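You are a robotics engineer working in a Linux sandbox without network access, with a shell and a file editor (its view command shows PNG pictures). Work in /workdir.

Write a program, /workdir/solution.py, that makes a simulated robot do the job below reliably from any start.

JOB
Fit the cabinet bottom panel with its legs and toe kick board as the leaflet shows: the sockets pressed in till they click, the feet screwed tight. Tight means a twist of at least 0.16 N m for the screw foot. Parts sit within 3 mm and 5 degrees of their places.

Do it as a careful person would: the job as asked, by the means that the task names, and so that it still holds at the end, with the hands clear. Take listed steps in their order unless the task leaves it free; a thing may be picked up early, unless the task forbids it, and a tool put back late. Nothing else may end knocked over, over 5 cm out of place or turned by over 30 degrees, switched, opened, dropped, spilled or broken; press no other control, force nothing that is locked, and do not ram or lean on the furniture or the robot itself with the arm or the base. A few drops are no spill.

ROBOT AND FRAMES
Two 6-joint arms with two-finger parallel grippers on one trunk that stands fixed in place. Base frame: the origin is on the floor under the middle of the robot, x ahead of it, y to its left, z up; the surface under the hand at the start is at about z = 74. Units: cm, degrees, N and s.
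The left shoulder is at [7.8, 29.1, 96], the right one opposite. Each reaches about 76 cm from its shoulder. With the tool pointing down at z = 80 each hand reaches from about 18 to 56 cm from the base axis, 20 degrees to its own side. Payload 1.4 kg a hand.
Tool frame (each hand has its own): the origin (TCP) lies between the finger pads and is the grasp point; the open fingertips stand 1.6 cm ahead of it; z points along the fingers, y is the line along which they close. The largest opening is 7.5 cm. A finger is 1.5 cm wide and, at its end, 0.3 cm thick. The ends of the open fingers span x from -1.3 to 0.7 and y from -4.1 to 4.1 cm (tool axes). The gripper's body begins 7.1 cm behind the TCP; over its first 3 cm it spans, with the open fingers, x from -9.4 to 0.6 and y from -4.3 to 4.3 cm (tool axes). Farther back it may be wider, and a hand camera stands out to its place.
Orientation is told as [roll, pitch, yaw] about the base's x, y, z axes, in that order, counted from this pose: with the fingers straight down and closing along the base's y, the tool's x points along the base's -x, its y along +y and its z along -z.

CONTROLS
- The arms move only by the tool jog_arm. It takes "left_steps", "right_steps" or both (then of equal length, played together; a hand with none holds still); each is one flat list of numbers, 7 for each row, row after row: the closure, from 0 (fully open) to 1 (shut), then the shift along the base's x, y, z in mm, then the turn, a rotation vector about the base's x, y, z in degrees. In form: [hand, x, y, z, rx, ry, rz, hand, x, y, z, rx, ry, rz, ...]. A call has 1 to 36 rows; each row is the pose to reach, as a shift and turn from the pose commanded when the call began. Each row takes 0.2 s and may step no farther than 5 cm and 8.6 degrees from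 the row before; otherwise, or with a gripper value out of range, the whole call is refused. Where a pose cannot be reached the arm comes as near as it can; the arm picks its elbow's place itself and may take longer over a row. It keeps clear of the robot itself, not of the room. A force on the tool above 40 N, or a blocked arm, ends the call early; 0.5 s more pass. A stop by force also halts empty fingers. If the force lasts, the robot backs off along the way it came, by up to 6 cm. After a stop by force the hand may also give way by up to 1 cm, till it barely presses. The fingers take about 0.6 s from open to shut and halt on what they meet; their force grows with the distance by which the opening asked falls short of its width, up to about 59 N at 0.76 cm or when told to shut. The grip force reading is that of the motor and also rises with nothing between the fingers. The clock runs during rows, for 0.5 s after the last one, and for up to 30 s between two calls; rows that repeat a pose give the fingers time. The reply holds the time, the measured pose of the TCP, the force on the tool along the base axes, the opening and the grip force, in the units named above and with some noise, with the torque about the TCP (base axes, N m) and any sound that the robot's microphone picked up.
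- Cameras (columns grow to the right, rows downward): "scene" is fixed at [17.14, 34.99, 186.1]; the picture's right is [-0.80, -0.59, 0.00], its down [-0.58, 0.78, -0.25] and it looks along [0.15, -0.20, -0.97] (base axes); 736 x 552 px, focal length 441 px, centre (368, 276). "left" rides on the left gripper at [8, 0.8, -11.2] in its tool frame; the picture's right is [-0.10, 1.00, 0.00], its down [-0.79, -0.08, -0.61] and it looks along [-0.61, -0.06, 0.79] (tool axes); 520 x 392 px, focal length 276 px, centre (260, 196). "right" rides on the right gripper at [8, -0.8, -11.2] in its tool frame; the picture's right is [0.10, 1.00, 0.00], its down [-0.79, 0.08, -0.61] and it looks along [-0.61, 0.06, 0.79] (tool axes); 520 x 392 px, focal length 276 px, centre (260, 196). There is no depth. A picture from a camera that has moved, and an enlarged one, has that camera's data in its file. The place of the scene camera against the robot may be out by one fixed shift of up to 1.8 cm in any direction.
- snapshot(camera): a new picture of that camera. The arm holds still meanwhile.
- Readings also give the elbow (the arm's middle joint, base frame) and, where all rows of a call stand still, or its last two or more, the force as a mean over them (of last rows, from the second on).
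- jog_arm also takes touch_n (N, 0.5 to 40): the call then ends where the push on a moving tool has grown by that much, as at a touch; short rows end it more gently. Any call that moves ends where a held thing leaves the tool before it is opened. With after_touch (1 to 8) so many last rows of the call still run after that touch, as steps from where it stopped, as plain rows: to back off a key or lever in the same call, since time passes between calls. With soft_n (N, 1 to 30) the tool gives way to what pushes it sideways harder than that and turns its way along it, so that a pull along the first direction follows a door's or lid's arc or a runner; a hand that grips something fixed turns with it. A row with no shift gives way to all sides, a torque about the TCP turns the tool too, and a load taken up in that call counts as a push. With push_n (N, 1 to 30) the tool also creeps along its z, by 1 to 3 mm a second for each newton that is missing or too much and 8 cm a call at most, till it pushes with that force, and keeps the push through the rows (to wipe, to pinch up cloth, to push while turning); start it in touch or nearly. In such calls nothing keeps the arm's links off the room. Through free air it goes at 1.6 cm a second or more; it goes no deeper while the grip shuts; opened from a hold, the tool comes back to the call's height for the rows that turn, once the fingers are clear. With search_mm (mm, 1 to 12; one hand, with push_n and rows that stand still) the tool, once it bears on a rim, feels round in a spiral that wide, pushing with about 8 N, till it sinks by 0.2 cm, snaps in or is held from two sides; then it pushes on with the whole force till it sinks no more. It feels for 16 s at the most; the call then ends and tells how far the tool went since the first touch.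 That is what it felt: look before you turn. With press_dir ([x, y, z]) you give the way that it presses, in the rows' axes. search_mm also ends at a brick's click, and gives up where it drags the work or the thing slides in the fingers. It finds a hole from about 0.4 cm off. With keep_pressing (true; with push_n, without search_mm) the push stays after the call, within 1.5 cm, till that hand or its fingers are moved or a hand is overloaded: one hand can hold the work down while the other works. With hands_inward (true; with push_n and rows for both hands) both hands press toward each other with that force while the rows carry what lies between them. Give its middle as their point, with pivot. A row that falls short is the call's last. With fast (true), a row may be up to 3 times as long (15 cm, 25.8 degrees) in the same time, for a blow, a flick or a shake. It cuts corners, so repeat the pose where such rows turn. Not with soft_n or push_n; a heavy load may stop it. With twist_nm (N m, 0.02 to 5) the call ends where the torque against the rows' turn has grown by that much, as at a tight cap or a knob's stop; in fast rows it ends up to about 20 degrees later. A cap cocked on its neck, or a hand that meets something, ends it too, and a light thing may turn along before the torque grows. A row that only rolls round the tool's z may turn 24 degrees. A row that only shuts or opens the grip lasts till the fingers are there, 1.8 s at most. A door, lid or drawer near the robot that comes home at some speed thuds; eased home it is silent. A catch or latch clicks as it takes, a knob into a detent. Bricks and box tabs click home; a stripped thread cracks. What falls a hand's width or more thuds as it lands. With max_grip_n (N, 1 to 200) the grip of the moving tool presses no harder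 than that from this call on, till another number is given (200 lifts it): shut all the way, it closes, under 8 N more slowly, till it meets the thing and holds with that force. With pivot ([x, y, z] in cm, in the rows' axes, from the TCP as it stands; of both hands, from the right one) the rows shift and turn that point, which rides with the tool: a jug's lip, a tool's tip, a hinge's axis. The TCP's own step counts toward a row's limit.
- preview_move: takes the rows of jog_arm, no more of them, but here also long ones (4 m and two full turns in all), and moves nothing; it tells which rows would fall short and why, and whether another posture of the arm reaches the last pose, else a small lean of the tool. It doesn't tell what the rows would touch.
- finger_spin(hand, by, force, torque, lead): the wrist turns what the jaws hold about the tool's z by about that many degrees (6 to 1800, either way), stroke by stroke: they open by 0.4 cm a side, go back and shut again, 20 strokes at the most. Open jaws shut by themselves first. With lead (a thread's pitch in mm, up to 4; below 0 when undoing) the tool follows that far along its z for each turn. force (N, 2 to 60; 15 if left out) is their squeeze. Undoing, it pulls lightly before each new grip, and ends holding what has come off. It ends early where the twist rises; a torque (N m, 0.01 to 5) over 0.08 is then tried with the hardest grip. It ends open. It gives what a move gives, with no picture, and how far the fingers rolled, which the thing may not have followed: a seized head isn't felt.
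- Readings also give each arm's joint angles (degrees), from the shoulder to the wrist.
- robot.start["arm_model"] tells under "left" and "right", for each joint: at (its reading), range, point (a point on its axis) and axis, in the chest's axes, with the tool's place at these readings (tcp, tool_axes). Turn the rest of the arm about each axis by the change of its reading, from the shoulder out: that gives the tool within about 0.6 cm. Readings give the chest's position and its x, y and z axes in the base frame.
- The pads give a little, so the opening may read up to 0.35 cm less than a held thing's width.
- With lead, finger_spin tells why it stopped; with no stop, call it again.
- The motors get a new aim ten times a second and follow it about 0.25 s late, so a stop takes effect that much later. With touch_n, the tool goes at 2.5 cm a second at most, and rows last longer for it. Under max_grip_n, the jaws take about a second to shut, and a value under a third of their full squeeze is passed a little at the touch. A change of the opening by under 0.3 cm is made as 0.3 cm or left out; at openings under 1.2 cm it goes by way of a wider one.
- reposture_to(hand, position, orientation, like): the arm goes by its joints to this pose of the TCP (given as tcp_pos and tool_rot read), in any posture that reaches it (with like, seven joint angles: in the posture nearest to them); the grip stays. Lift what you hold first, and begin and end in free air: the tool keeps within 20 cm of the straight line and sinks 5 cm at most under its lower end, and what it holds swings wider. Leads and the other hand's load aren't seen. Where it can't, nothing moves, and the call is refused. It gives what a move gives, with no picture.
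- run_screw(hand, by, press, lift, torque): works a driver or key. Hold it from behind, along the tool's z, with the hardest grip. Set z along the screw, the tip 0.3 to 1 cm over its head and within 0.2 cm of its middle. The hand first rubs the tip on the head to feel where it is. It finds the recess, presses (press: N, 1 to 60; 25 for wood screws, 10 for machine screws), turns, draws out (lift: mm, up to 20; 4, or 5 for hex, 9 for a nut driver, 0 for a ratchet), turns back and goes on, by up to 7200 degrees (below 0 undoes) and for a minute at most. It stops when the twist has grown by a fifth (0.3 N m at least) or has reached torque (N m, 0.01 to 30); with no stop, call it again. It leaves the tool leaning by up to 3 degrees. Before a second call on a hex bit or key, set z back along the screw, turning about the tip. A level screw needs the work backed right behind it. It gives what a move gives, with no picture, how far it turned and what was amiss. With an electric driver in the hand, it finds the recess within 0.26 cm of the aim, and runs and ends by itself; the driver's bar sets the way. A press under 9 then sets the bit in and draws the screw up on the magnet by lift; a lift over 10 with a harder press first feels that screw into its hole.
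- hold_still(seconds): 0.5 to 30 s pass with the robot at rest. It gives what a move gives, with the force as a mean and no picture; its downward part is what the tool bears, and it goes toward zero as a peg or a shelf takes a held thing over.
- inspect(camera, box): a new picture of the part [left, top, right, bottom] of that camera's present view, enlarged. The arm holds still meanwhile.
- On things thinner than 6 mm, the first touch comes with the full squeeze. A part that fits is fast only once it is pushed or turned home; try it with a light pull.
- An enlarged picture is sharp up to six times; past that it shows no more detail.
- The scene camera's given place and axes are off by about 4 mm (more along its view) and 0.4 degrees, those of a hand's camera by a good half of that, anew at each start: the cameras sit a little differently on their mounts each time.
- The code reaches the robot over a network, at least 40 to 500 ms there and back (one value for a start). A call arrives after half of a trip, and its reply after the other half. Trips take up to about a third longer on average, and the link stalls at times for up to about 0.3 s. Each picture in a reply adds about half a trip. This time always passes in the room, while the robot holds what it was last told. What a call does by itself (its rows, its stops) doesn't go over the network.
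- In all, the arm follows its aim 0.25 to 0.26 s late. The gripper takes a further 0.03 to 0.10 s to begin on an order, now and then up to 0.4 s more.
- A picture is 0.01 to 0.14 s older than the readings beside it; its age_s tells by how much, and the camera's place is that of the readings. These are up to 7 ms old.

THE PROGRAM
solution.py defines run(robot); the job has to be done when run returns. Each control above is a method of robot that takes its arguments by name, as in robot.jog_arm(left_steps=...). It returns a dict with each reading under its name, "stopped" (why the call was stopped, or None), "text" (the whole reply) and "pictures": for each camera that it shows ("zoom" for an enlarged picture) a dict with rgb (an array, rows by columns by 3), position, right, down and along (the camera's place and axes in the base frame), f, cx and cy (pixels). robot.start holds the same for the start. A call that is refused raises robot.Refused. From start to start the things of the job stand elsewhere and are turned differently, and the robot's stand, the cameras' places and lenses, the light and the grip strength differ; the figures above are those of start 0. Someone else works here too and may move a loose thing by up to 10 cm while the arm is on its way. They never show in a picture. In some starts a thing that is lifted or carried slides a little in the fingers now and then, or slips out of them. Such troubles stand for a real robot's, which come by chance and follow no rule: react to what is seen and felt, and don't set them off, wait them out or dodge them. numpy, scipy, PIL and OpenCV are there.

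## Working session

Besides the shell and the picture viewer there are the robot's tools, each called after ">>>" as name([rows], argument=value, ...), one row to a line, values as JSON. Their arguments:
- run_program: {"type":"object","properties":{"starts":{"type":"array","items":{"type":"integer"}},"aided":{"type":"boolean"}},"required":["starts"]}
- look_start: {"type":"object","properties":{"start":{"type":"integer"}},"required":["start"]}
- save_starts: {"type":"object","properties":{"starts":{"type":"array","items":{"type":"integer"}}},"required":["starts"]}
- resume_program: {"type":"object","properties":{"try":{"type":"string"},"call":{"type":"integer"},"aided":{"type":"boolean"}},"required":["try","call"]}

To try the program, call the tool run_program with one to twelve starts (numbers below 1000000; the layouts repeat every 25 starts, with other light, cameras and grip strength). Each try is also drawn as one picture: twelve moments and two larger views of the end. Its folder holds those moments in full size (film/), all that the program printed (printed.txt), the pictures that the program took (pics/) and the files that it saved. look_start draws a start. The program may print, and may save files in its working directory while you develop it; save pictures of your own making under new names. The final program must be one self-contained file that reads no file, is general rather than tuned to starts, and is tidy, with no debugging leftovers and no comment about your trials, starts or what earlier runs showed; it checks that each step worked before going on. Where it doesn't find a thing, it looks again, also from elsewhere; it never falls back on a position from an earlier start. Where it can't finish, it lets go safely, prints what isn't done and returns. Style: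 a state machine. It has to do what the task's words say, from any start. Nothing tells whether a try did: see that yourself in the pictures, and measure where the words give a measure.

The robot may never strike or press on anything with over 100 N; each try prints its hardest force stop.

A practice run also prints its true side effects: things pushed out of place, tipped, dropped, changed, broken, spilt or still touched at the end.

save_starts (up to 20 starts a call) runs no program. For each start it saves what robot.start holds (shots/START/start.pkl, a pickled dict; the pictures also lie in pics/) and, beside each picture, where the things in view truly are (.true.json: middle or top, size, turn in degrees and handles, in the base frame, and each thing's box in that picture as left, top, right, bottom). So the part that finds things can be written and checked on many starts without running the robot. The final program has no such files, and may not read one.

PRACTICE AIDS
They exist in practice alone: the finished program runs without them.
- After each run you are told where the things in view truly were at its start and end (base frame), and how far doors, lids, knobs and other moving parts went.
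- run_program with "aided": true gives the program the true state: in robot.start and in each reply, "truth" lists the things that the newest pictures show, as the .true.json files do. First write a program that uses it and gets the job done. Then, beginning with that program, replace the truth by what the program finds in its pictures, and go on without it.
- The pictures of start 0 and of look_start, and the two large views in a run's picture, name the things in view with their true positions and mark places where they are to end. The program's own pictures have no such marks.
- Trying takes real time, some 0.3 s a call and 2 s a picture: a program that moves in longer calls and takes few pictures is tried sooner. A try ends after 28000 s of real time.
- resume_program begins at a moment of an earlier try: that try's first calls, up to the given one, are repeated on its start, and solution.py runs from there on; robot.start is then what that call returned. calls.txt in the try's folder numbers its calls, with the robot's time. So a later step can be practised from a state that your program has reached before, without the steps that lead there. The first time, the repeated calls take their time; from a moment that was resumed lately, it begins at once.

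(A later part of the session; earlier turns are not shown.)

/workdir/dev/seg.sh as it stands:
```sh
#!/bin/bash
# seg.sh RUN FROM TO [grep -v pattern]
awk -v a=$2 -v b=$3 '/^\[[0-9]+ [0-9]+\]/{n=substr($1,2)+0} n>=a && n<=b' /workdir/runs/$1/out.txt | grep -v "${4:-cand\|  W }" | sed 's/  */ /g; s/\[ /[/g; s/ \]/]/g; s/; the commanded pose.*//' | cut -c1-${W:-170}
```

```bash
cd /workdir && cat tmp/bias.py; W=150 dev/seg.sh 024_start3 68 142 "xxx" | grep " off \| panel \[" | head -24;  W=150 dev/seg.sh 024_start7 95 149 "xxx" | grep " off \| panel \[\|move\|work\|ENTRY" | head -34
```

```text
import re,glob,sys,numpy as np
np.set_printoptions(precision=2,suppress=True)
ST=[(7,10.5),(7,-10.5),(-4.8,10.5),(-4.8,-10.5)]
def vec(s): return np.array([float(x) for x in s.replace(',',' ').split()])
rows={}
for f in sorted(glob.glob('runs/%s*/out.txt'%sys.argv[1])):
    step=None; mouth=None; last=None
    for l in open(f):
        m=re.search(r"== (\w+) \('(\w+)', (\d)\)",l)
        if m:
            step=(m[2],int(m[3]))
            if m[1]=='ENTER' and last is not None: rows.setdefault(step[0],[]).append(last); last=None
        m=re.search(r'move \w+ .* (left|right) .*tilt (\d+)',l)
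        if m: side=1 if m[1]=='left' else -1; tilt=int(m[2])
        m=re.search(r'mouth \[([^\]]*)\]',l)
        if m: mouth=vec(m[1])
        m=re.search(r'^\[(\d+).* off \[([^\]]*)\] TRUE \[([^\]]*)\].*panel \[([^\]]*)\] (\S+)',l)
        if m:
            off,T,P=vec(m[2]),vec(m[3]),vec(m[4]); a=np.radians(float(m[5])+90); R=np.array([[np.cos(a),-np.sin(a)],[np.sin(a),np.cos(a)]])
            seat=P+R@ST[step[1]]; mid={'socket':(0,76.6),'leg':(0,80.6),'clip':(-1.2,79.2),'foot':(0,84.45),'board':(0,0)}[step[0]]
            e=T[:2]-seat-[mid[0],0]-off[:2]; ez=T[2]-mid[1]-off[2]
            u=seat-[6,30*side]; u/=np.linalg.norm(u); v=np.array([-u[1],u[0]])
            mo=np.zeros(2) if step[0]=='socket' or mouth is None else mouth[:2]
            last=[e@u,e@v,ez,mo@u,mo@v,tilt,step[1],int(m[1])]
for k,r in rows.items():
    r=np.array(r); print(k,len(r),'mean',r[:,:5].mean(0),'sd',r[:,:5].std(0))
    if len(sys.argv)>2 and k in sys.argv[2]: print(r)
[68 145] panel [-0.09 -0.05 0.01 0.11 -0.09 0.12] 1.00 0.15 0.44
[68 145] verify 0.91 1.00 [50.38 15.8 76.65] TRUE [52.0, 15.5, 76.6] yaw 90.0 tilt 0 panel [44.9, 5.0] -90.0
[76 161] panel [0.2 0.09 -0.06 -0.06 0.08 0.4] 1.00 0.22 0.43
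[76 161] off [-0.31 -0.27 3.14 -0.37 -0.28 -0.7] TRUE [51.6, -5.6, 81.3] yaw -90.0 tilt 0 panel [44.9, 5.0] -90.0
[78 164] panel [0.02 0.08 -0.05 -0.06 0.19 0.04] 0.83 0.14 0.48
[78 164] off [0. -0.25 0.3 -0.35 -0.44 -0.3] TRUE [51.8, -5.6, 78.5] yaw -90.0 tilt 0 panel [44.9, 5.0] -90.0
[83 178] panel [-0.18 -0.01 -0.15 0.05 0.09 -0.] 1.00 0.10 0.51
[83 178] off [-0.06 0.05 -0.84 0.44 1.63 -0.98] TRUE [51.8, -5.3, 77.2] yaw -90.0 tilt 1 panel [44.7, 5.2] -90.0
[85 181] panel [-0.04 0.03 -0.07 0.06 0.03 -0.08] 1.00 0.10 0.51
[85 181] off [0.09 -0.08 -0.89 0.14 -0.28 -0.17] TRUE [51.8, -5.3, 77.3] yaw -90.0 tilt 1 panel [44.7, 5.2] -90.0
[87 184] panel [-0.01 0.11 -0.05 0.02 0.12 0.09] 0.92 0.11 0.49
[87 184] off [0.09 -0.09 -0.21 0.32 -0.12 -0.08] TRUE [51.7, -5.3, 78.0] yaw -90.0 tilt 1 panel [44.7, 5.2] -90.0
[93 201] panel [-0.32 0.14 -0.08 -0.01 0.19 -0.22] 0.90 0.13 0.48
[93 201] off [0.33 -0.31 -0.04 0.83 0.73 0.07] TRUE [51.8, -5.3, 78.2] yaw -90.0 tilt 1 panel [44.4, 5.4] -90.0
[95 204] panel [0.05 0.04 -0.04 0.03 0.06 0.13] 1.00 0.11 0.50
[95 204] off [-0.31 0.13 -0.38 0.13 0.62 -0.04] TRUE [51.1, -4.9, 77.8] yaw -90.0 tilt 1 panel [44.4, 5.4] -90.0
[97 206] panel [0.01 0.05 -0.02 0.02 0.05 0.07] 0.95 0.11 0.49
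[97 206] off [-0.07 0.02 -0.03 0.05 0.19 -0.26] TRUE [51.3, -5.0, 78.2] yaw -90.0 tilt 0 panel [44.4, 5.4] -90.0
[103 224] panel [-0.44 0.19 -0.09 -0.01 0.16 -0.18] 0.95 0.12 0.49
[103 224] off [0.28 -0.3 -0.25 0.73 0.66 0.11] TRUE [51.3, -5.1, 77.9] yaw -90.0 tilt 1 panel [44.0, 5.6] -90.0
[105 227] panel [-0. 0.04 -0.02 0.01 0.03 0.1] 1.00 0.10 0.50
[105 227] off [-0.21 0.06 -0.51 0.25 0.5 -0.12] TRUE [50.7, -4.7, 77.7] yaw -90.0 tilt 1 panel [44.0, 5.6] -90.0
[107 229] panel [-0.01 0.05 -0.01 0.01 0.08 0.04] 0.92 0.11 0.50
[107 229] off [-0.01 -0.07 -0.19 0.17 0.16 -0.38] TRUE [50.9, -4.8, 78.0] yaw -90.0 tilt 0 panel [44.0, 5.6] -90.0
[95 176] panel [0.03 0.16 -0.05 0.19 0.08 0.07] 1.00 0.21 0.43
[95 176] verify 0.84 1.00 [47. -1.6 76.65] TRUE [46.9, -0.5, 76.6] yaw -90.0 tilt 0 panel [39.8, 10.0] -90.0
[95 176] move socket [58.94 34.56 75.47] lean 0 False left (3.9, (-0.15, 0.9), 2.6, 2.0) tilt 23 cost 0.5 True [35.23 19.42 74.8]
[103 188] panel [0.11 -0.21 0.01 -0.09 0.01 -0.36] 0.96 0.67 0.69
[103 188] off [-0.02 0.23 2.74 0.06 -0.22 0.62] TRUE [34.9, 20.9, 81.0] yaw -89.0 tilt 0 panel [39.8, 10.0] -90.0
[105 190] panel [0.06 0.07 0.04 -0.03 0.03 0.06] 0.95 0.62 0.63
[105 190] off [-0.08 -0.03 -0.02 -0.01 -0.15 0.34] TRUE [34.9, 20.7, 78.2] yaw -90.0 tilt 0 panel [39.8, 10.0] -90.0
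[106 193] work -> [-0.46 0.31 1.07 0.08 -0.01 -0.1] F 11.2 3.82
[107 199] work -> [-0.24 0.23 0.73 0.45 0.13 0.35] F 2.9 3.82
[108 200] ENTRY socket 0 0.94 OUT 
[110 203] panel [0.05 0.08 0.03 -0.06 0.05 0.19] 0.94 0.64 0.67
[110 203] off [-0.05 0.27 0.66 0.17 0.34 -0.41] TRUE [34.9, 21.0, 78.9] yaw -90.0 tilt 0 panel [39.8, 10.0] -90.0
[112 204] panel [-0.09 -0.13 0.03 -0.01 0.04 -0.22] 0.95 0.62 0.67
[112 204] off [0.06 0.03 -0. -0.19 -0.07 0.4] TRUE [35.0, 20.7, 78.3] yaw -90.0 tilt 0 panel [39.8, 10.0] -90.0
[113 207] work -> [-0.53 0.4 1.05 0.06 -0.17 0.09] F 12.7 3.82
[115 216] work -> [-0.31 0.12 0.75 0.42 0.24 -0.25] F 2.9 3.82
[116 217] ENTRY socket 1 0.95 OUT 
[118 219] panel [0.05 -0. 0.05 -0.08 0. 0.01] 0.94 0.63 0.67
[118 219] off [-0.31 0.06 0.61 0.07 0.25 -0.35] TRUE [34.7, 20.7, 78.9] yaw -90.0 tilt 0 panel [39.8, 10.0] -90.0
[120 221] panel [0.06 0.14 0.05 -0.04 -0.01 0.16] 0.94 0.62 0.67
[120 221] off [-0.1 -0.01 -0.02 -0.24 -0.15 0.19] TRUE [34.9, 20.7, 78.2] yaw -90.0 tilt 0 panel [39.8, 10.0] -90.0
[121 223] work -> [-0.58 0.37 1.07 0.27 0.15 0.06] F 11.8 3.82
[123 232] work -> [-0.39 0.16 0.7 0.53 0.88 -0.42] F 0.8 3.82
[124 234] ENTRY socket 2 0.93 OUT 
[126 236] panel [-0.05 -0.12 0.04 -0.01 0.02 -0.29] 0.94 0.63 0.68
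[126 236] off [-0.19 0.21 0.67 0.29 0.33 -0.03] TRUE [34.8, 20.9, 78.9] yaw -90.0 tilt 1 panel [39.8, 10.0] -90.0
[128 237] panel [-0.01 0.01 0.04 -0.03 0.06 -0.02] 0.94 0.62 0.65
[128 237] off [-0.01 -0.06 0.05 -0.02 0.16 -0.01] TRUE [35.0, 20.6, 78.3] yaw -90.0 tilt 0 panel [39.8, 10.0] -90.0
[129 240] work -> [-0.51 0.44 1.05 0.17 0.02 -0.03] F 11.7 3.82
[131 249] work -> [-0.53 0.18 0.69 0.28 1.01 0.1] F 2.1 3.82
[132 250] ENTRY socket 3 0.96 OUT 
[134 252] panel [0.05 0.03 0.06 -0.08 0.04 0.02] 0.95 0.63 0.66
[134 252] off [-0.39 0.1 0.7 0.11 0.47 -0.22] TRUE [34.7, 20.8, 79.0] yaw -90.0 tilt 1 panel [39.9, 10.0] -90.0
[136 254] panel [0.01 0.01 0.04 -0.01 0.04 -0.03] 0.94 0.61 0.62
```

```bash
cd /workdir && python tmp/bias.py 024; W=150 dev/seg.sh 024_start8 217 302 "panel \[[-0-9 ]*\.[0-9 ]*[-0-9. ]*\] [01]\|==\|inhand\|mouth" | head -70
```

```text
socket 50 mean [-0.02  0.03  1.6   0.    0.  ] sd [0.1  0.12 0.07 0.   0.  ]
leg 34 mean [-0.01  0.03  2.3   0.07 -0.01] sd [0.13 0.13 0.14 0.08 0.09]
clip 26 mean [ 0.07  0.11  6.67 -0.01  0.01] sd [0.09 0.08 0.18 0.06 0.13]
foot 172 mean [-0.16 -0.04  2.28  0.03 -0.04] sd [0.16 0.13 0.14 0.17 0.08]
[217 393] verify 0.82 0.72 [37.59 11.03 80.6] TRUE [39.6, 9.6, 80.6] yaw -91.0 tilt 0
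[217 393] move clip [33.38 64.41 74.81] lean 0 False left (4.0, (-0.15, 0.9), 0.8, 0.2) tilt 15 cost 2.3 True [38.05 32.02 78.4]
[220 400] seen [-0.13 -0.17 0.16 0.24 0.42 -0.18] 0.97 1.00 0.89 TRUE [35.2, 63.3, 74.8] yaw 81.0 tilt 0
[222 404] grasp [-0.04 -0.15 -0. -0.21 0.01 -0.06] 3.76 [-0. -0.08 -0.02 -0.1 -0.14 -0.22]
[223 405] lifted [-0.03 -0.15 -0.23 -0.56 0.3 0.04] F -1.2
[226 412] arrived [0.07 0.11 -0.24 0.02 0.3 0.09] [2] [-2.73 17.02 104.6 51.42 78.85 -47.42]
[227 412] off [0.23 0.59 1.87 1.06 1.02 -1.35] TRUE [38.9, 31.3, 88.0] yaw -91.0 tilt 3 panel [44.5, 20.0] -91.0
[229 414] off [0.18 0.05 0.1 0.53 -0.1 -0.05] TRUE [38.8, 30.8, 86.2] yaw -90.0 tilt 5 panel [44.5, 20.0] -91.0
[229 414] dips [-0.29 -0.11 -0.2 -0.56 -0.77 -0.78 -0.57 -0.22 -0.1 -0.28 -0.38 -0.39]
[230 417] work -> [0.31 -0.23 5.77 0.17 0.49 0.07] F 0.9 3.76
[231 422] work -> [0.1 0.12 6.05 -0.27 -1.33 -0.23] F 1.7 3.76
[232 426] work -> [0.28 0.03 6.01 0.39 -0.16 0.35] F 0.9 3.76
[233 428] press 5.71 3 -> [0.3 0.08 6.06 0.32 0.02 0.28] F 3.2 3.76
[233 428] ENTRY clip 0 6.06 OUT 
[234 430] press 7.30 0 -> [0.2 0.08 6.95 0.05 0.55 -0.06] F -1.1 3.76
[235 430] off [0.18 -0.02 0.16 0.12 0.54 -0.08] TRUE [38.8, 30.8, 86.2] yaw -90.0 tilt 5 panel [44.5, 20.0] -91.0
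[237 431] off [0.1 -0.07 0.01 0.15 -0.02 -0.18] TRUE [38.7, 30.7, 86.1] yaw -90.0 tilt 5 panel [44.5, 20.0] -91.0
[237 431] dips [-0.29 -0.11 -0.2 -0.56 -0.77 -0.78 -0.57 -0.22 -0.1 -0.28 -0.38 -0.39]
[238 434] work -> [0.43 -0.35 5.82 0.12 0.23 0.07] F 1.0 3.76
[239 442] work -> [-0.37 -0.04 5.37 0.16 0.64 -0.3] F 0.2 3.76
[240 443] press 5.07 3 -> [-0.35 0.09 4.75 0.23 0.17 -0.2] F 0.0 3.76
[240 443] ENTRY clip 1 4.75 IN 
[241 445] press 2.75 2 -> [-0.24 0.1 2.67 0.17 -0.04 -0.28] F 0.0 3.76
[242 446] press 0.67 2 -> [-0.07 -0.02 0.75 -0.11 -0.35 -0.39] F 1.1 3.76
[243 448] press -0.20 2 -> [0.02 -0.14 0.06 -0.18 -0.15 -0.34] F 2.0 3.76
[244 448] clip error 1.1 TRUE [38.6, 30.7, 79.3] yaw -90.0 tilt 6 panel [44.5, 20.0] -91.0
[245 449] press 0.46 0 -> [-0.08 -0.01 0.44 -0.3 0.03 -0.15] F -0.0 3.76
[246 449] clip error -1.0 TRUE [38.7, 30.7, 79.4] yaw -92.0 tilt 0 panel [44.5, 20.0] -91.0
[247 450] press 0.45 0 -> [-0.05 -0.08 0.46 -0.35 -0.2 0.03] F -0.0 3.76
[248 450] clip error 0.1 TRUE [38.7, 30.6, 79.4] yaw -91.0 tilt 0 panel [44.5, 20.0] -91.0
[249 452] press 0.43 0 -> [-0.07 -0.02 0.45 -0.19 0.04 -0.05] F -0.0 3.76
[252 455] verify 0.66 0.62 [36.67 31.57 79.2] TRUE [38.7, 30.6, 79.2] yaw -91.0 tilt 0 panel [44.5, 20.0] -91.0
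[252 455] move clip [30.73 50.04 74.78] lean 0 False left (4.0, (-0.15, 0.9), 0.8, 0.2) tilt 15 cost 2.4 True [37.48 10.47 78.4]
[254 459] seen [0.11 -0.11 0.1 0.28 -0.19 -0.32] 0.92 1.00 0.88 TRUE [32.8, 49.1, 74.8] yaw -72.0 tilt 0
[256 463] grasp [0.18 0.07 0.05 0.2 -0.25 0.09] 3.76 [0.2 0.05 -0.02 0.2 -0.25 0.09]
[257 464] lifted [-0.03 -0.08 -0.22 -0.08 0.17 0.2] F -1.0
[259 468] arrived [-0.02 -0.02 0.01 -0.1 0.28 -0.06] [2] [30.95 27.29 89.48 54.72 100.46 45.51]
[260 468] off [-0.02 -0.14 2.59 0.48 -2.81 0.66] TRUE [38.4, 9.5, 88.2] yaw -90.0 tilt 3 panel [44.5, 20.0] -91.0
[262 470] off [-0.06 -0.17 0.13 0.16 -0.5 -0.38] TRUE [38.4, 9.5, 85.8] yaw -91.0 tilt 1 panel [44.5, 20.0] -91.0
[262 470] dips [-0.39 -0.39 -0.28 -0.1 0.58 0.54 -0.09 -0.77 -0.56 -0.2 -0.11 -0.29]
[263 472] work -> [0.57 0.23 6.13 0.09 -0.37 0.02] F 2.5 3.76
[264 477] work -> [0.11 -0.02 6.01 0.61 -1.22 0.01] F 1.6 3.76
[265 481] work -> [0.24 -0.01 6. 0.43 -0.45 0.19] F 1.3 3.76
[266 483] press 5.70 3 -> [0.26 0.03 6.03 0.41 -0.48 0.3] F 3.3 3.76
[266 483] ENTRY clip 0 6.03 OUT 
[267 485] press 7.30 0 -> [0.19 0.21 6.91 0.45 0.55 0.11] F -1.0 3.76
[268 485] off [0.18 0.27 0.42 0.56 0.66 -0.] TRUE [38.7, 9.9, 86.1] yaw -91.0 tilt 1 panel [44.5, 20.0] -91.0
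[270 486] off [0.12 0.13 -0.11 0.07 -0.07 0.3] TRUE [38.5, 9.7, 85.6] yaw -91.0 tilt 0 panel [44.5, 20.0] -91.0
[270 486] dips [-0.39 -0.39 -0.28 -0.11 0.57 0.53 -0.1 -0.77 -0.57 -0.21 -0.1 -0.28]
[271 489] work -> [0.47 0.28 6.15 -0.03 -0.42 -0.02] F 3.5 3.76
[272 497] work -> [0.07 -0.22 6.01 -0.16 -0.73 -0.06] F 2.8 3.76
[273 498] press 5.71 3 -> [0.15 -0.3 5.98 0. -0.6 -0.11] F 3.3 3.76
[273 498] ENTRY clip 1 5.98 OUT 
[274 500] press 7.30 0 -> [0.08 -0.28 7.11 0.28 0.3 -0.04] F -0.3 3.76
[275 500] off [-0.08 -0.4 0.67 0.15 0.36 -0.17] TRUE [38.4, 9.3, 86.4] yaw -91.0 tilt 0 panel [44.5, 20.0] -91.0
[277 502] off [-0.06 -0.09 0.03 0.23 0.18 -0.28] TRUE [38.5, 9.6, 85.7] yaw -91.0 tilt 0 panel [44.5, 20.0] -91.0
[277 502] dips [-0.39 -0.39 -0.28 -0.1 0.56 0.53 -0.09 -0.77 -0.56 -0.2 -0.11 -0.28]
[278 504] work -> [0.33 0.46 6.12 -0.04 -0.2 -0.14] F 2.4 3.76
[279 509] work -> [-0.04 -0.07 6.02 1.03 -0.47 -0.01] F 1.9 3.76
[280 513] work -> [-0.1 -0.14 6. -0.29 0.32 0.12] F 1.8 3.76
[281 515] press 5.70 3 -> [-0.09 -0.2 6.06 -0.37 0.19 0.1] F 2.8 3.76
[281 515] ENTRY clip 2 6.06 OUT 
[282 517] press 7.30 0 -> [-0.09 -0.31 7.07 -0.04 0.44 -0.03] F -0.9 3.76
[283 517] off [0.02 -0.16 0.57 -0.19 0.38 0.22] TRUE [38.5, 9.5, 86.3] yaw -91.0 tilt 0 panel [44.5, 20.0] -91.0
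[285 518] off [0.04 -0.12 0.11 -0.08 -0.01 -0.09] TRUE [38.6, 9.5, 85.8] yaw -91.0 tilt 0 panel [44.5, 20.0] -91.0
[285 518] dips [-0.39 -0.39 -0.28 -0.1 0.61 0.57 -0.05 -0.77 -0.56 -0.21 -0.1 -0.28]
[286 521] work -> [0.23 0.34 6.1 -0.1 -0.09 -0.19] F 2.3 3.76
[287 529] work -> [0.03 -0.19 5.98 -0.2 0.38 -0.2] F 0.8 3.76
[288 530] press 5.68 3 -> [0.02 -0.29 6.02 -0.38 0.08 -0.04] F 2.9 3.76
[288 530] ENTRY clip 3 6.02 OUT 
```

```bash
cd /workdir && W=150 dev/seg.sh 024_start11 148 200 "panel \[[-0-9 ]*\.[0-9 ]*[-0-9. ]*\] [01]\|==" | head -50
```

```text
[148 256] tenon [-0.46 0.07 0.48 -0.06 0.5 -7.03] -20.840463884259457 0.92 0.90 0.86 TRUE [32.5, -27.6, 77.8] yaw 160.0 tilt 0
[148 256] move leg [32.56 -28.13 77.54] lean 0 False right (3.0, (-0.5, 0.1), 4.4, 0) tilt 30 cost 1.7 True [46.72 9.22 76.8]
[150 261] seen [0.06 0.09 0.34 -0.44 0.59 0.] 0.88 0.95 0.84 TRUE [32.5, -27.6, 77.8] yaw 160.0 tilt 0
[152 264] grasp [-0.06 0.09 0.14 0.04 0.04 0.14] 2.84 [0.01 0.1 0.13 0.01 -0.16 0.04]
[153 265] lifted [-0.06 -0.03 0.08 0.1 -0.07 -0.] F -0.0
[154 265] inhand [0.04 0.17 -0.1 -0.29 -1.18 0.01] tight 0.91 0.48 0.88 loose 0.93 
[155 271] arrived [-0.31 -0.4 0.08 -0.44 0.45 0.06] [2] [45.07 57.34 48.08 51.16 103.64 30.13]
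[156 271] inhand [0.01 0.09 0.07 0.17 3.16 -0.03] tight 0.90 0.46 0.92 loose 0.89 
[156 271] mouth [-0.02 0.11 0.] [-0.01 0.11 -0.04 -0. -0.07 -0.05] 0.99 0.95 0.93
[156 271] off [-0.74 -0.74 2.65 -0.5 3.68 0.29] TRUE [46.2, 9.0, 85.9] yaw 93.0 tilt 1 panel [39.5, 20.0] -90.0
[158 273] inhand [-0.24 -0.15 -0.16 -1.82 4.95 0.07] tight 0.84 0.18 0.94 loose 0.91 
[158 273] mouth [0.07 0.1 0.] [0.07 0.09 -0.06 -0.1 0.01 0.06] 0.90 0.87 0.93
[158 273] off [0.31 0.19 0.58 -0.96 4.78 -0.19] TRUE [46.9, 9.7, 83.5] yaw 92.0 tilt 3 panel [39.5, 20.0] -90.0
[160 275] inhand [0.28 0.08 -0.15 -0.6 0.85 0.] tight 1.00 0.12 0.90 loose 1.00 
[160 275] mouth [0.23 0.08 0.] [0.23 0.07 -0.09 -0.06 -0.04 0.06] 0.82 0.84 0.91
[160 275] off [0.24 0.19 -0.65 -0.84 1.44 -0.06] TRUE [46.2, 9.5, 82.6] yaw 93.0 tilt 8 panel [39.5, 20.0] -90.0
[161 277] dips [-0.41 -0.69 -0.2 -0.34]
[162 279] work -> [-0.49 -0.51 1.57 -0.29 0.21 0.02] F 4.2 2.84
[164 288] work -> [0.47 0.39 1.44 1.22 -1.47 -0.53] F -0.4 2.84
[165 292] work -> [0.32 0.17 0.86 1.03 0.03 -0.78] F -0.2 2.84
[166 293] press 0.60 5 -> [0.38 0.19 0.99 0.69 -0.03 -0.69] F 5.9 2.84
[166 293] ENTRY leg 0 0.99 IN 
[167 295] press -0.20 2 -> [0.38 0.11 0.82 0.3 -0.05 -0.81] F 4.5 2.84
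[168 296] press -0.20 2 -> [0.4 0.08 0.78 0.3 -0.05 -0.82] F 4.0 2.84
[169 298] press -0.20 2 -> [0.4 0.08 0.78 0.3 -0.05 -0.82] F 4.0 2.84
[170 299] press -0.20 2 -> [0.4 0.08 0.77 0.3 -0.05 -0.82] F 3.9 2.84
[171 300] press -0.20 4 -> [0.56 -0.01 0.85 0.36 -0.53 -1.1] F 6.6 2.84
[172 302] press -0.20 7 -> [0.7 0.06 0.96 0.67 -0.8 -1.26] F 10.1 2.84
[173 303] press -0.20 12 -> [0.82 0.19 1.06 0.86 -0.69 -1.33] F 15.5 2.84
[174 305] press 2.90 0 -> [-0.69 -1.05 0.14 -1.72 3.87 -1.76] F -3.4 2.84
[175 305] inhand [0.02 -0.07 -0.03 -0.21 2.14 -0.05] tight 0.93 0.29 0.70 loose 0.77 
[175 305] mouth [0.02 0.1 0.] [0.02 0.09 -0.02 -0.08 0.09 0.21] 0.93 0.78 0.90
[175 305] off [0.03 -0.01 -1.88 -1.81 5.97 0.05] TRUE [45.4, 8.5, 81.3] yaw 91.0 tilt 5 panel [38.9, 19.3] -92.0
[177 310] inhand [-0.36 0.03 -0. -0.06 -0.02 0.] tight 1.00 0.26 0.74 loose 1.00 
[177 310] mouth [-0.03 0.1 0.] [-0.03 0.09 0.02 -0.09 -0. 0.3] 0.93 0.77 0.91
[177 310] off [-0.19 -0.01 -1.67 0.32 1.68 -0.68] TRUE [44.7, 8.1, 81.4] yaw 90.0 tilt 10 panel [38.6, 19.1] -93.0
[179 311] inhand [-0.07 -0.04 -0.01 0.3 0.05 -0.01] tight 1.00 0.26 0.76 loose 0.42 
[179 311] mouth [0.12 0.08 0.] [0.12 0.07 -0.04 -0.09 0.01 0.21] 0.94 0.77 0.90
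[179 311] off [-0.23 -0.03 -1.75 0.56 1.64 -0.66] TRUE [44.5, 7.9, 81.4] yaw 89.0 tilt 10 panel [38.5, 18.9] -93.0
[180 312] dips [-0.42 -0.68 -0.21 -0.34]
[181 314] work -> [-0.48 -0.48 0.76 0.94 0.92 -1.33] F 2.0 2.84
[182 316] press 0.60 5 -> [-0.5 -0.42 0.82 0.83 0.57 -1.39] F 4.5 2.84
[182 316] ENTRY leg 1 0.82 IN 
[183 317] press -0.20 2 -> [-0.46 -0.61 0.72 1.05 0.27 -1.72] F 5.3 2.84
[184 318] press -0.20 2 -> [-0.54 -0.5 0.69 1.06 0.27 -1.65] F 4.2 2.84
[185 320] press -0.20 2 -> [-0.59 -0.46 0.68 1.06 0.28 -1.64] F 4.4 2.84
[186 321] press -0.20 2 -> [-0.58 -0.46 0.68 1.06 0.18 -1.63] F 4.6 2.84
[187 323] press -0.20 4 -> [-0.5 -0.44 0.81 1.12 -0.29 -1.83] F 7.2 2.84
[188 324] press -0.20 7 -> [-0.39 -0.35 0.91 0.86 -0.49 -1.89] F 9.7 2.84
[189 326] press -0.20 12 -> [-0.05 -0.44 1.09 0.7 -0.75 -2.23] F 15.0 2.84
```

```bash
cd /workdir && ls runs/022_start0 | grep -v "^k\|^s0"; grep -n "def tilt_in" -B42 -A22 runs/022_start0/solution.py 2>/dev/null | sed -n 1,80p; grep -n "    def enter" -A32 runs/022_start0/solution.py; grep -n "^ENTRIES" -A4 runs/022_start0/solution.py
```

```text
calls.txt
film
film.png
out.txt
pics
printed.txt
solution.py
1376-            raise Setback(f'the {self.part.kind.name} is not in the fingers')
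1377-
1378-    def refit(self, view, world):
1379-        """Takes from a picture how the part lies in the fingers; returns how far it had slid."""
1380-        tool, kind, guess = self.arm.tool, self.part.kind, self.frame
1381-        hidden = world.hiding(view, kind.shape, guess, self.part)
1382-        tight = fit(view, kind.shape, guess, [0.4, 0.2, 0.4, 1.5, 4, 4], hidden, 0.5, tool[:3, :3])
1383-        loose = fit(view, kind.shape, guess, [1, 0.3, 1, 3, 15, 10], hidden, 1.3, tool[:3, :3])
1384-        found = loose if loose.support > tight.support + 0.05 else tight
1385-        if found.support > 0.3:
1386-            self.held = inv(tool) @ (found.frame if kind.period else without_spin(found.frame, guess))
1387-        debug('  inhand', step_between(guess, self.frame), 'tight %.2f %.2f %.2f' % tight[2:], 'loose %.2f' % loose.support)
1388-        keep('hand', view, [(kind.shape, self.frame)], hidden)
1389-        return step_between(guess, self.frame)
1390-
1391-    def aim(self, step, force):
1392-        frame = nudged(self.goal, np.asarray(step, float))
1393-        return self.arm.aim_for(frame @ inv(self.held), -force * UP, frame[:3, 3])
1394-
1395-    def work(self, steps, forces):
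1396-        """Takes the part through these offsets from the goal while it is pressed down with these forces."""
1397-        self.arm.play([self.aim(step, force) for step, force in zip(steps, np.broadcast_to(forces, len(steps)))])
1398-        debug('  work ->', self.offset, 'F %.1f' % self.arm.pressing(), self.arm.width)
1399-        self.check()
1400-
1401-    def press(self, height, force, rows=4, place=None):
1402-        """Brings the part upright to a height over the goal and presses it down there."""
1403-        step = np.r_[self.offset[:2] if place is None else place, height, 0, 0, 0]
1404-        self.arm.play(list(np.linspace(self.arm.aim, self.aim(step, force), rows + 1)[1:]))
1405-        debug('  press %.2f %.0f ->' % (height, force), self.offset, 'F %.1f' % self.arm.pressing(), self.arm.width)
1406-        self.check()
1407-        return self.offset[2]
1408-
1409-    def spiral(self, height, radii, forces, yaw, count):
1410-        """Rubs the part over the rim in a spiral, from the first radius and force to the second, and ends in the middle."""
1411-        angle = np.radians(50) * np.arange(count) + self.phase
1412-        reach = np.linspace(*radii, count)
1413-        steps = np.c_[reach * np.cos(angle), reach * np.sin(angle), np.full(count, height),
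1414-                      np.cos(0.6 * angle), np.sin(0.6 * angle), yaw * np.sin(0.77 * angle)]
1415-        self.phase += 2
1416-        self.work([steps[0], *steps, *[[0, 0, height, 0, 0, 0]] * 2], [0, *np.linspace(*forces, count), *[forces[1]] * 2])
1417-
1418:    def tilt_in(self, height, way, yaw, ring):
1419-        """Dips the part's low edge past the rim, slides it up against the far side and rights it there."""
1420-        lean, slide = 9 * np.cross(UP, way), -way if ring else way
1421-        marks = [(-0.35, 0.5, 1, 0, 0), (-0.35, 0, 1, 0, 1.5), (0.3, -0.1, 1, yaw, 1.5), (0.9, -0.1, 1, -yaw, 1.5),
1422-                 (0.7, -0.1, 0.5, yaw, 2.5), (0.5, -0.1, 0, -yaw, 3), (0.1, -0.1, -0.15, 0, 3)]
1423-        marks = np.array([np.r_[along * slide + (height + up) * UP, tilt * lean + spin * UP, force]
1424-                          for along, up, tilt, spin, force in marks])
1425-        rows = np.concatenate([np.linspace(a, b, 4)[1:] for a, b in zip([np.r_[self.offset, 0], *marks], marks)])
1426-        self.work(rows[:, :6], rows[:, 6])
1427-
1428-    def let_go(self):
1429-        self.press(self.offset[2], 0)
1430-        self.part.frame = self.frame
1431-        self.arm.work_fingers(self.hold.width + self.hold.play)
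1432-        self.arm.line(backed_off(self.arm.tool))
1433-
1434-
1435-# ---------------------------------------------------------------- the job
1436-
1437-State = Enum('State', 'FIND_PANEL CALIBRATE SURVEY CHOOSE READ_TENON APPROACH GRASP CARRY SET_DOWN LINE_UP ENTER '
1438-                      'PRESS_HOME VERIFY SCREW RECOVER FINISH DONE')
1439-STEPS = ([(kind, station) for kind in (SOCKETS, LEGS) for station in range(4)] + [(CLIPS, 2), (CLIPS, 3)]
1440-         + [(FEET, station) for station in range(4)] + [(BOARDS, 2)])
1786:    def enter(self):
1787-        """Feels the part into its hole."""
1788-        grip, kind = self.grip, self.part.kind
1789-        entry, grip.arm.heard = ENTRIES[kind.name], ''
1790-        yaw = {'socket': 2 + self.entries / 2, 'leg': 6 + self.entries, 'board': 1}.get(kind.name, 0)
1791-        if kind in (SOCKETS, BOARDS) and not self.entries:
1792-            grip.spiral(entry.touch, (0.15, 0.6), (0, 3), yaw, 24)
1793-        elif kind in (SOCKETS, BOARDS) or self.entries % 2:
1794-            grip.spiral(entry.touch, (0.8 + 0.08 * self.entries, 0.3), (1.5, 3), yaw, 33)
1795-        else:
1796-            ways = (grip.goal[:3, :3] @ rot_about('z', [45, 135, 225, 315]))[:, :, 0]
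1797-            ways = ways[np.argsort(ways @ -grip.arm.tool[:3, 2])]
1798-            grip.tilt_in(entry.touch, ways[self.entries // 2 % 3], yaw, kind is CLIPS)
1799-            if grip.offset[2] > entry.inside:
1800-                grip.spiral(entry.touch - 0.1, (0.55, 0.3), (3, 3), yaw, 14)
1801-        height = grip.press(max(grip.offset[2] - 0.3, entry.touch - 1), entry.force)
1802-        debug('  ENTRY', kind.name, self.entries, '%.2f' % height, 'IN' if height < entry.inside else 'OUT', grip.arm.heard)
1803-        if height < entry.inside or grip.arm.heard:
1804-            return State.PRESS_HOME
1805-        grip.press(entry.touch + 1.2, 0, 6)
1806-        self.entries += 1
1807-        if self.entries == MOST_ENTRIES:
1808-            self.part.shunned.append(self.part.frame @ self.move.grip)
1809-            raise Setback(f'the {kind.name} does not go in')
1810-        return State.LINE_UP
1811-
1812-    def press_home(self):
1813-        grip, kind = self.grip, self.part.kind
1814-        if kind is SOCKETS:
1815-            for force in (18, 24, 30, 36):
1816-                if not grip.arm.heard:
1817-                    grip.press(grip.offset[2], force)
1818-            home = bool(grip.arm.heard)
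1328:ENTRIES = {'socket': Entry(0.9, 0.85, 11), 'leg': Entry(1.6, 1.1, 5), 'clip': Entry(6.0, 5.4, 3),
1329-           'foot': Entry(1.6, 1.47, 5), 'board': Entry(1.45, 0.5, 5)}
1330-FINE_LEG = Shape('black', LEG.solids, 0.1)
1331-
1332-
```

```bash
cd /workdir && cat src/30_vision.py
```

```text
# ---------------------------------------------------------------- pictures

Fit = namedtuple('Fit', 'frame information support cover score')


class View:
    """One picture, the pose of its camera, and the colour that white has in it."""

    def __init__(self, picture, white=None, correction=np.eye(4)):
        axes = np.array([picture['right'], picture['down'], picture['along']], float).T
        self.frame = correction @ pose(picture['position'], Rotation.from_matrix(axes).as_matrix())
        self.focal, self.centre = picture['f'], np.array([picture['cx'], picture['cy']], float)
        self.rgb = np.asarray(picture['rgb'], np.float32)
        self.white = white
        self.hidden = np.zeros(self.rgb.shape[:2], np.uint8)
        self._colours = {}

    @property
    def eye(self):
        return self.frame[:3, 3]

    def project(self, points):
        local = (np.asarray(points, float) - self.eye) @ self.frame[:3, :3]
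        return self.centre + self.focal * local[..., :2] / np.maximum(local[..., 2:], 0.5)

    def lift(self, pixels, height):
        """Where the rays through these pixels pass a height."""
        flat = (np.asarray(pixels, float) - self.centre) / self.focal
        rays = flat @ self.frame[:3, :2].T + self.frame[:3, 2]
        return self.eye + rays * (height - self.eye[2]) / np.minimum(rays[..., 2:], -1e-3)

    def pixels_per_cm(self, point):
        return self.focal / max((point - self.eye) @ self.frame[:3, 2], 1.0)

    def shows(self, points, border=0):
        pixels = self.project(points)
        return ((pixels > border) & (pixels < np.array(self.hidden.shape[::-1]) - border)).all(-1)

    def box(self, point, span):
        """The part of the picture about span (cm) high round a point."""
        size = np.array(self.hidden.shape[::-1])
        half = size / 2 * np.clip(span * self.pixels_per_cm(point) / size[1], 1 / 6, 1)
        middle = np.clip(self.project(point), half, size - half)
        return [int(round(edge)) for edge in np.r_[middle - half, middle + half]]

    def colour(self, name):
        """For each pixel, how much it looks like the named material."""
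        if name not in self._colours:
            smooth = (cv2.GaussianBlur(self.rgb, (0, 0), 0.8) + 3) / (self.white + 3)
            red, green, blue = np.log(smooth).transpose(2, 0, 1)
            self._colours[name] = COLOURS[name](smooth.mean(-1), red - green, blue - green).astype(np.float32)
        return self._colours[name]

    def polygon(self, points, origin=(0, 0)):
        return cv2.convexHull(np.clip((self.project(points) - origin - 0.5) * 16, -1e6, 1e6).astype(np.int32))

    def paint(self, mask, shape, frame, origin=(0, 0)):
        """Marks what the shape covers in a mask whose corner lies at origin."""
        for solid in shape.solids:
            layer = cv2.fillConvexPoly(np.zeros_like(mask), self.polygon(apply(frame, solid.corners), origin), 1, shift=4)
            for hole in solid.holes:
                if hole.low[0, 2] <= solid.low[0, 2]:
                    near, far = (cv2.fillConvexPoly(np.zeros_like(mask), self.polygon(apply(frame, rim), origin), 1, shift=4)
                                 for rim in (hole.high, hole.low))
                    layer[near & far > 0] = 0
            mask |= layer
        return mask

    def mask(self, things, grow=2):
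        """The pixels that the robot or one of these (shape, pose) pairs hides."""
        mask = np.zeros_like(self.hidden)
        for shape, frame in things:
            if self.shows(apply(frame, shape.corners), -100).any():
                self.paint(mask, shape, frame)
        return cv2.dilate(mask, np.ones((2 * grow + 1,) * 2, np.uint8)) | self.hidden


COLOURS = {
    'white': lambda light, red, blue: ramp(light, 0.42, 0.6) * ramp(blue, -0.22, -0.12) * ramp(red, 0.2, 0.12),
    'black': lambda light, red, blue: ramp(light, 0.42, 0.3) * ramp(red - blue - 0.5 * ramp(light, 0.3, 0.08), 0.42, 0.22),
    'orange': lambda light, red, blue: ramp(red - blue + 0.8 * light, 1.08, 1.4) * ramp(red, 0.22, 0.32),
    'grey': lambda light, red, blue: ramp(red - blue, 0.3, 0.1) * ramp(light, 0.12, 0.22) * ramp(light, 0.85, 0.72),
    'brown': lambda light, red, blue: ramp(red + 0.6 * blue, 0.04, 0.1) * ramp(light, 0.58, 0.47) * ramp(red, 0.13, 0.2) * ramp(blue, -0.8, -0.6),
    'wood': lambda light, red, blue: ramp(blue, -0.13, -0.21) * ramp(light, 0.25, 0.35),
    'pink': lambda light, red, blue: ramp(red + 0.6 * blue, 0.025, 0.06) * ramp(light, 0.42, 0.52) * ramp(red, 0.4, 0.3),
}


def sample(image, pixels):
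    return map_coordinates(image, [pixels[..., 1] - 0.5, pixels[..., 0] - 0.5], order=1, mode='nearest')


def template(view, shape, frame):
    """The pixels that a shape covers, those in a band round it, and the corner of both."""
    band = max(2, round(0.25 * view.pixels_per_cm(apply(frame, shape.middle))))
    pixels = np.clip(view.project(apply(frame, shape.corners)), -400, 1100)
    origin = np.floor(pixels.min(0)).astype(int) - band - 1
    size = np.ceil(pixels.max(0)).astype(int) + band + 1 - origin
    inside = view.paint(np.zeros(size[::-1], np.uint8), shape, frame, origin)
    around = cv2.dilate(inside, cv2.getStructuringElement(cv2.MORPH_ELLIPSE, (2 * band + 1,) * 2)) - inside
    return inside.astype(np.float32), around.astype(np.float32), origin


def match(view, shape, frame, reach, hidden):
    """Slides a shape's outline over the picture, up to reach (cm) each way: best score and shift in pixels."""
    inside, around, origin = template(view, shape, frame)
    reach = int(reach * view.pixels_per_cm(apply(frame, shape.middle)))
    size = tuple(int(n) + 2 * reach for n in inside.shape[::-1])
    cut = np.float32([[1, 0, reach - origin[0]], [0, 1, reach - origin[1]]])
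    free = cv2.warpAffine((1 - hidden).astype(np.float32), cut, size, flags=cv2.INTER_NEAREST)
    colour = cv2.warpAffine(view.colour(shape.colour), cut, size, flags=cv2.INTER_NEAREST) * free
    inner, outer = (cv2.matchTemplate(colour, kernel, cv2.TM_CCORR)
                    / (0.9 * cv2.matchTemplate(free, kernel, cv2.TM_CCORR) + 0.1 * kernel.sum() + 1e-6)
                    for kernel in (inside, around))
    _, best, _, at = cv2.minMaxLoc(inner - 0.8 * outer)
    return best, np.array(at) - reach


def slid(view, shape, frame, shift):
    """The pose, moved at its height so that its picture moves by shift."""
    middle = apply(frame, shape.middle)
    return shifted(frame, view.lift(view.project(middle) + shift, middle[2]) - middle)


def find_edges(view, shape, frame, reach, hidden):
    """Pairs the shape's visible edge points with the steps in the picture near them."""
    points, outward, outline = shape.seen_from(apply(inv(frame), view.eye))
    pixels = view.project(apply(frame, points))
    normals = unit(view.project(apply(frame, points + 0.01 * outward)) - pixels)
    usable = view.shows(apply(frame, points), 3) & (sample(hidden, pixels) == 0)
    cover = usable[outline].mean() if outline.any() else 0.0
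    points, outline, pixels, normals = points[usable], outline[usable], pixels[usable], normals[usable]
    steps = np.arange(-reach - 2, reach + 2.1, 0.5)
    line = pixels[:, None] + steps[:, None] * normals[:, None]
    along = 0.7 * normals[:, None, ::-1] * [1, -1]
    profile = np.stack([sample(view.rgb[..., c], line + along) + sample(view.rgb[..., c], line - along)
                        for c in range(3)], -1) / 2
    slope = norm(profile[:, 5:-3] - profile[:, 3:-5]) / view.white.mean()
    own = sample(view.colour(shape.colour), line)
    before, after = own[:, :-8], own[:, 8:]
    fitting = np.where(outline[:, None], np.clip(before - after, 0, 1) + 0.24 * before, before * after)
    peak = (slope >= np.roll(slope, 1, 1)) & (slope >= np.roll(slope, -1, 1))
    peak[:, [0, -1]] = False
    merit = np.sqrt(slope) * fitting * peak * np.exp(-0.5 * (steps[4:-4] / reach) ** 2) * (sample(hidden, line[:, 4:-4]) == 0)
    row, best = np.arange(len(points)), np.clip(merit.argmax(1), 1, merit.shape[1] - 2)
    left, mid, right = (slope[row, best + k] for k in (-1, 0, 1))
    offset = steps[4:-4][best] + 0.5 * np.clip(0.5 * (left - right) / (left - 2 * mid + right - 1e-9), -1, 1)
    weight = ramp(mid, 0.015, 0.15) * ramp(fitting[row, best], 0.05, 0.4) * (merit[row, best] > 0)
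    return points, pixels + offset[:, None] * normals, normals, weight, outline, cover


def fit(view, shape, frame, spread, hidden=None, reach=0.5, axes=np.eye(3), expected=None):
    """Moves a pose till the shape's edges lie on those of the picture.

    spread: how far the pose may lie from the expected one, along and about the given axes.
    """
    hidden = view.hidden if hidden is None else hidden
    centred = pose(shape.middle)
    expected = (frame if expected is None else expected) @ centred
    both = np.kron(np.eye(2), axes)
    prior = both @ np.diag(1 / np.square(spread)) @ both.T
    scale = view.pixels_per_cm(apply(frame, shape.middle))
    reaches = np.round(np.geomspace(max(reach * scale, 3), 2, 5 if reach * scale > 5 else 3))
    for pixels in reaches:
        points, found, normals, strength, outline, cover = find_edges(view, shape, frame, pixels, hidden)
        if strength.sum() < 6:
            return Fit(frame, np.zeros((6, 6)), 0.0, cover, 0.0)
        tolerance = 0.22 * pixels
        for _ in range(4):
            world, middle = apply(frame, points), frame @ centred
            at = view.project(world)
            miss = ((found - at) * normals).sum(1)
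            local = np.c_[normals * view.focal, -(normals * (at - view.centre)).sum(1)]
            pull = local @ view.frame[:3, :3].T / ((world - view.eye) @ view.frame[:3, 2])[:, None]
            slopes = np.c_[pull, np.radians(np.cross(world - middle[:3, 3], pull))]
            weight = strength / (1 + (miss / tolerance) ** 2) / tolerance ** 2 * min(1, 60 / strength.sum())
            information = slopes.T @ (slopes * weight[:, None])
            step = np.linalg.solve(information + prior, slopes.T @ (weight * miss) - prior @ step_between(expected, middle))
            frame = nudged(middle, step) @ inv(centred)
    good = (abs(miss) < max(0.8, 0.06 * scale)) & (strength > 0.3)
    support = good[outline].mean() if outline.any() else 0.0
    return Fit(frame, information, support, cover, match(view, shape, frame, 0, hidden)[0])
```

```bash
cd /workdir && W=190 dev/seg.sh 024_start10 173 226 "==" | head -90
```

```text
[173 328] panel [-0.22 0.04 -0.17 -0.12 0.03 -0.14] 1.00 0.20 0.64
[173 328] verify 0.87 0.71 [50.69 -0.6 80.6] TRUE [51.8, -0.6, 80.6] yaw 0.0 tilt 0 panel [44.8, 9.9] -91.0
[173 328] move leg [60.41 -1.18 77.55] lean 0 False right (3.0, (-0.5, 0.1), 6.0, 0) tilt 38 cost 2.1 True [38.86 20.38 76.8]
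[176 332] tenon [-0.17 0.05 0.1 -0.44 0.09 86.33] 64.51457073627027 0.91 1.00 0.92 TRUE [61.0, -1.4, 77.8] yaw 155.0 tilt 0
[176 332] move leg [68.8 -23.57 77.78] lean 0 False right (3.0, (-0.5, 0.1), 6.0, 0) tilt 38 cost 2.1 True [38.86 20.38 76.8]
[179 337] tenon [-0.03 -0.49 0.09 -1.09 0.08 -7.91] 1.5748013898916693 0.87 1.00 0.92 TRUE [69.6, -23.7, 77.8] yaw 1.0 tilt 0
[179 337] move leg [68.78 -24.05 77.78] lean 0 False right (3.0, (-0.5, 0.1), 6.0, 0) tilt 38 cost 2.3 True [38.86 20.38 76.8]
[181 341] seen [0.12 0.1 -0.05 -0.76 0.54 0.] 0.95 1.00 0.90 TRUE [69.6, -23.7, 77.8] yaw 1.0 tilt 0
[183 345] grasp [0.15 -0.03 0.32 0.02 -0.68 -0.14] 2.86 [0.05 0.01 0.19 -0.01 -0.19 -0.08]
[184 346] lifted [0.13 0.03 0.37 0.04 -0.32 -0.02] F -0.0
[185 346] inhand [0.13 0. -0.02 0.2 0.83 -0.01] tight 0.97 0.70 0.92 loose 0.97 
[186 349] reply jog_arm {'stopped': 'stopped in row 9 (right hand): the force on the tool passed its limit at 40 N (the readings are from after the stop)
[186 349] SETBACK the right arm was stopped: stopped in row 9 (right hand): the force on the tool passed its limit at 40 N (the readings are from after the stop)
[187 351] reply jog_arm {'stopped': 'stopped in row 4 (right hand): the force on the tool passed its limit at 40 N (the readings are from after the stop)
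[187 351] SETBACK the right arm was stopped: stopped in row 4 (right hand): the force on the tool passed its limit at 40 N (the readings are from after the stop)
[188 352] reply jog_arm {'stopped': 'stopped in row 3 (right hand): the force on the tool passed its limit at 40 N (the readings are from after the stop)
[188 352] SETBACK the right arm was stopped: stopped in row 3 (right hand): the force on the tool passed its limit at 40 N (the readings are from after the stop)
[190 355] reply jog_arm {'stopped': 'stopped in row 5 (right hand): the force on the tool passed its limit at 40 N (the readings are from after the stop)
[190 355] SETBACK the right arm was stopped: stopped in row 5 (right hand): the force on the tool passed its limit at 40 N (the readings are from after the stop)
[195 363] panel [0. 0. 0. 0. 0. 0.] 0.00 0.00 0.00
[197 366] panel [0. 0. 0. 0. 0. 0.] 0.00 0.00 0.00
[197 366] cand leg [61.18 -17.44 75.23] 0.86 lean 90 False
[197 366] cand leg [45.05 -19.95 77.45] 0.06 lean 90 False
[197 366] W board [51.14 -30.87 78.78] yaw 0 lean 0 False
[197 366] W leg holder [45.75 -15.7 74.94] yaw 6 lean 0 False
[197 366] W socket holder [54.04 36.56 74.54] yaw 176 lean 1 False
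[197 366] W clip [38.63 54.39 74.76] yaw 64 lean 0 False
[197 366] W clip [28.54 35.77 74.76] yaw 79 lean 0 False
[197 366] W foot [61.55 -12.17 75.73] yaw -9 lean 0 False
[197 366] W foot [38.83 -12.06 76.04] yaw -3 lean 0 True
[197 366] W foot [39.42 -20.1 75.83] yaw 1 lean 0 True
[197 366] W foot [26.93 6.4 75.67] yaw 1 lean 0 False
[197 366] W leg [60.22 -1.11 77.55] yaw 65 lean 0 False
[197 366] W leg [61.18 -17.44 75.23] yaw 38 lean 90 False
[197 366] missing {}
[197 366] move leg [60.22 -1.11 77.55] lean 0 False right (3.0, (-0.5, 0.1), 6.0, 0) tilt 45 cost 2.5 True [38.86 20.38 76.8]
[199 376] seen [-0.35 -0.06 -0. -0.8 0.15 -0.] 0.97 1.00 0.90 TRUE [61.0, -1.4, 77.8] yaw 155.0 tilt 0
[201 380] grasp [0.09 0.12 0.23 0.19 -0.38 0.34] 2.89 [0.16 0.11 0.2 0.13 -0.45 -0.04]
[202 381] lifted [-0.11 -0.1 -0.53 -0.16 0.44 -0.11] F -0.7
[203 381] inhand [-0.01 0.13 -0. 0.51 -0.07 -0.] tight 0.88 0.68 0.93 loose 0.91 
[204 385] arrived [-0.05 -0.09 -0.58 -0.48 0.52 0.17] [2] [52.49 53.2 58.35 25.29 64.89 -26.73]
[205 385] inhand [0.02 -0.01 -0.04 -0.26 -0.07 0.] tight 0.90 0.72 0.89 loose 0.92 
[205 385] panel [0.02 -0.09 0.02 0.01 0.12 -0.3] 1.00 0.09 0.18
[205 385] mouth [-0.05 0.12 0.] [-0.05 0.1 -0.07 -0.28 0.06 0.32] 0.97 0.55 0.78
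[205 385] off [-0.13 -0.21 1.95 -0.76 0.33 0.47] TRUE [40.1, 20.2, 84.9] yaw -180.0 tilt 1 panel [44.8, 9.9] -91.0
[207 387] inhand [-0.02 0.16 -0.02 0.72 0.34 0.01] tight 0.86 0.50 0.89 loose 0.86 
[207 387] panel [0.05 -0.06 0.05 0.07 0.15 -0.09] 1.00 0.09 0.23
[207 387] mouth [-0.09 0.19 0.] [-0.09 0.18 -0.1 -0.16 -0.02 0.96] 0.98 0.51 0.86
[207 387] off [0.1 0.3 0.35 0.95 -0.13 0.44] TRUE [40.3, 20.5, 83.4] yaw -180.0 tilt 0 panel [44.8, 9.9] -91.0
[207 387] dips [-0.57 -0.28 -0.29 3.44]
[208 390] work -> [0.09 -0.45 1.62 -0.08 0.37 0.02] F 5.1 2.89
[209 396] work -> [0.12 0.22 0.31 0.62 0.05 0.] F -0.4 2.89
[210 397] press 0.60 5 -> [0.12 0.37 0.05 0.36 -0.1 0.12] F 3.5 2.89
[210 397] ENTRY leg 0 0.05 IN 
[211 399] press 0.05 0 -> [-0.03 0.24 -0.13 -0.33 0.21 0.02] F -0.0 2.89
[214 402] panel [0.01 0.18 -0.09 0.01 0.09 0.06] 1.00 0.11 0.22
[214 402] verify 0.85 0.88 [39. 20.44 80.6] TRUE [40.2, 20.5, 80.6] yaw 179.0 tilt 0 panel [44.8, 9.9] -91.0
[214 402] move foot [61.55 -12.17 75.73] lean 0 False right (4.7, (-0.15, 0.9), 2.55, 1.8) tilt 30 cost 2.5 False [28.2 -5.02 74.]
[216 420] seen [2.46 0.73 -0.15 0.34 0.26 0.] 0.24 1.00 0.26 TRUE [65.3, -11.1, 75.6] yaw 97.0 tilt 51
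[218 422] panel [0. -0.01 0.09 -0.07 -0.02 0.48] 1.00 0.08 0.06
[218 422] cand foot [64.79 -10.92 75.61] 0.51 lean 52 False
[218 422] cand foot [72.27 -57.81 75.62] 0.38 lean 180 False
[218 422] W board [51.14 -30.87 78.78] yaw 0 lean 0 False
[218 422] W leg holder [45.75 -15.7 74.94] yaw 6 lean 0 False
[218 422] W socket holder [54.04 36.56 74.54] yaw 176 lean 1 False
[218 422] W clip [38.63 54.39 74.76] yaw 64 lean 0 False
[218 422] W clip [28.54 35.77 74.76] yaw 79 lean 0 False
[218 422] W foot [38.83 -12.06 76.04] yaw -3 lean 0 True
[218 422] W foot [39.42 -20.1 75.83] yaw 1 lean 0 True
[218 422] W foot [26.93 6.4 75.67] yaw 1 lean 0 False
[218 422] W leg [61.18 -17.44 75.23] yaw 38 lean 90 False
[218 422] W foot [64.79 -10.92 75.61] yaw 99 lean 52 False
[218 422] missing {}
[218 422] move foot [64.79 -10.92 75.61] lean 52 False right (4.7, (-0.15, 0.9), 2.55, 1.8) tilt 38 cost 1.7 False [27.86 -6.38 74.68]
[220 443] seen [2.04 1.65 0.15 1.02 -2.49 -0.78] 0.30 1.00 0.42 TRUE [65.3, -11.1, 75.6] yaw 97.0 tilt 51
[222 446] panel [0. 0. 0. 0. 0. 0.] 0.00 0.01 0.00
[222 446] cand foot [64.5 -11.19 75.63] 0.52 lean 52 False
[222 446] cand foot [52.9 -54.75 75.63] 0.41 lean 0 False
[222 446] cand foot [67.26 4.64 75.61] 0.02 lean 0 False
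[222 446] W board [51.14 -30.87 78.78] yaw 0 lean 0 False
[222 446] W leg holder [45.75 -15.7 74.94] yaw 6 lean 0 False
[222 446] W socket holder [54.04 36.56 74.54] yaw 176 lean 1 False
[222 446] W clip [38.63 54.39 74.76] yaw 64 lean 0 False
[222 446] W clip [28.54 35.77 74.76] yaw 79 lean 0 False
[222 446] W foot [38.83 -12.06 76.04] yaw -3 lean 0 True
[222 446] W foot [39.42 -20.1 75.83] yaw 1 lean 0 True
[222 446] W foot [26.93 6.4 75.67] yaw 1 lean 0 False
[222 446] W leg [61.18 -17.44 75.23] yaw 38 lean 90 False
[222 446] W foot [64.5 -11.19 75.63] yaw 98 lean 52 False
[222 446] missing {}
```

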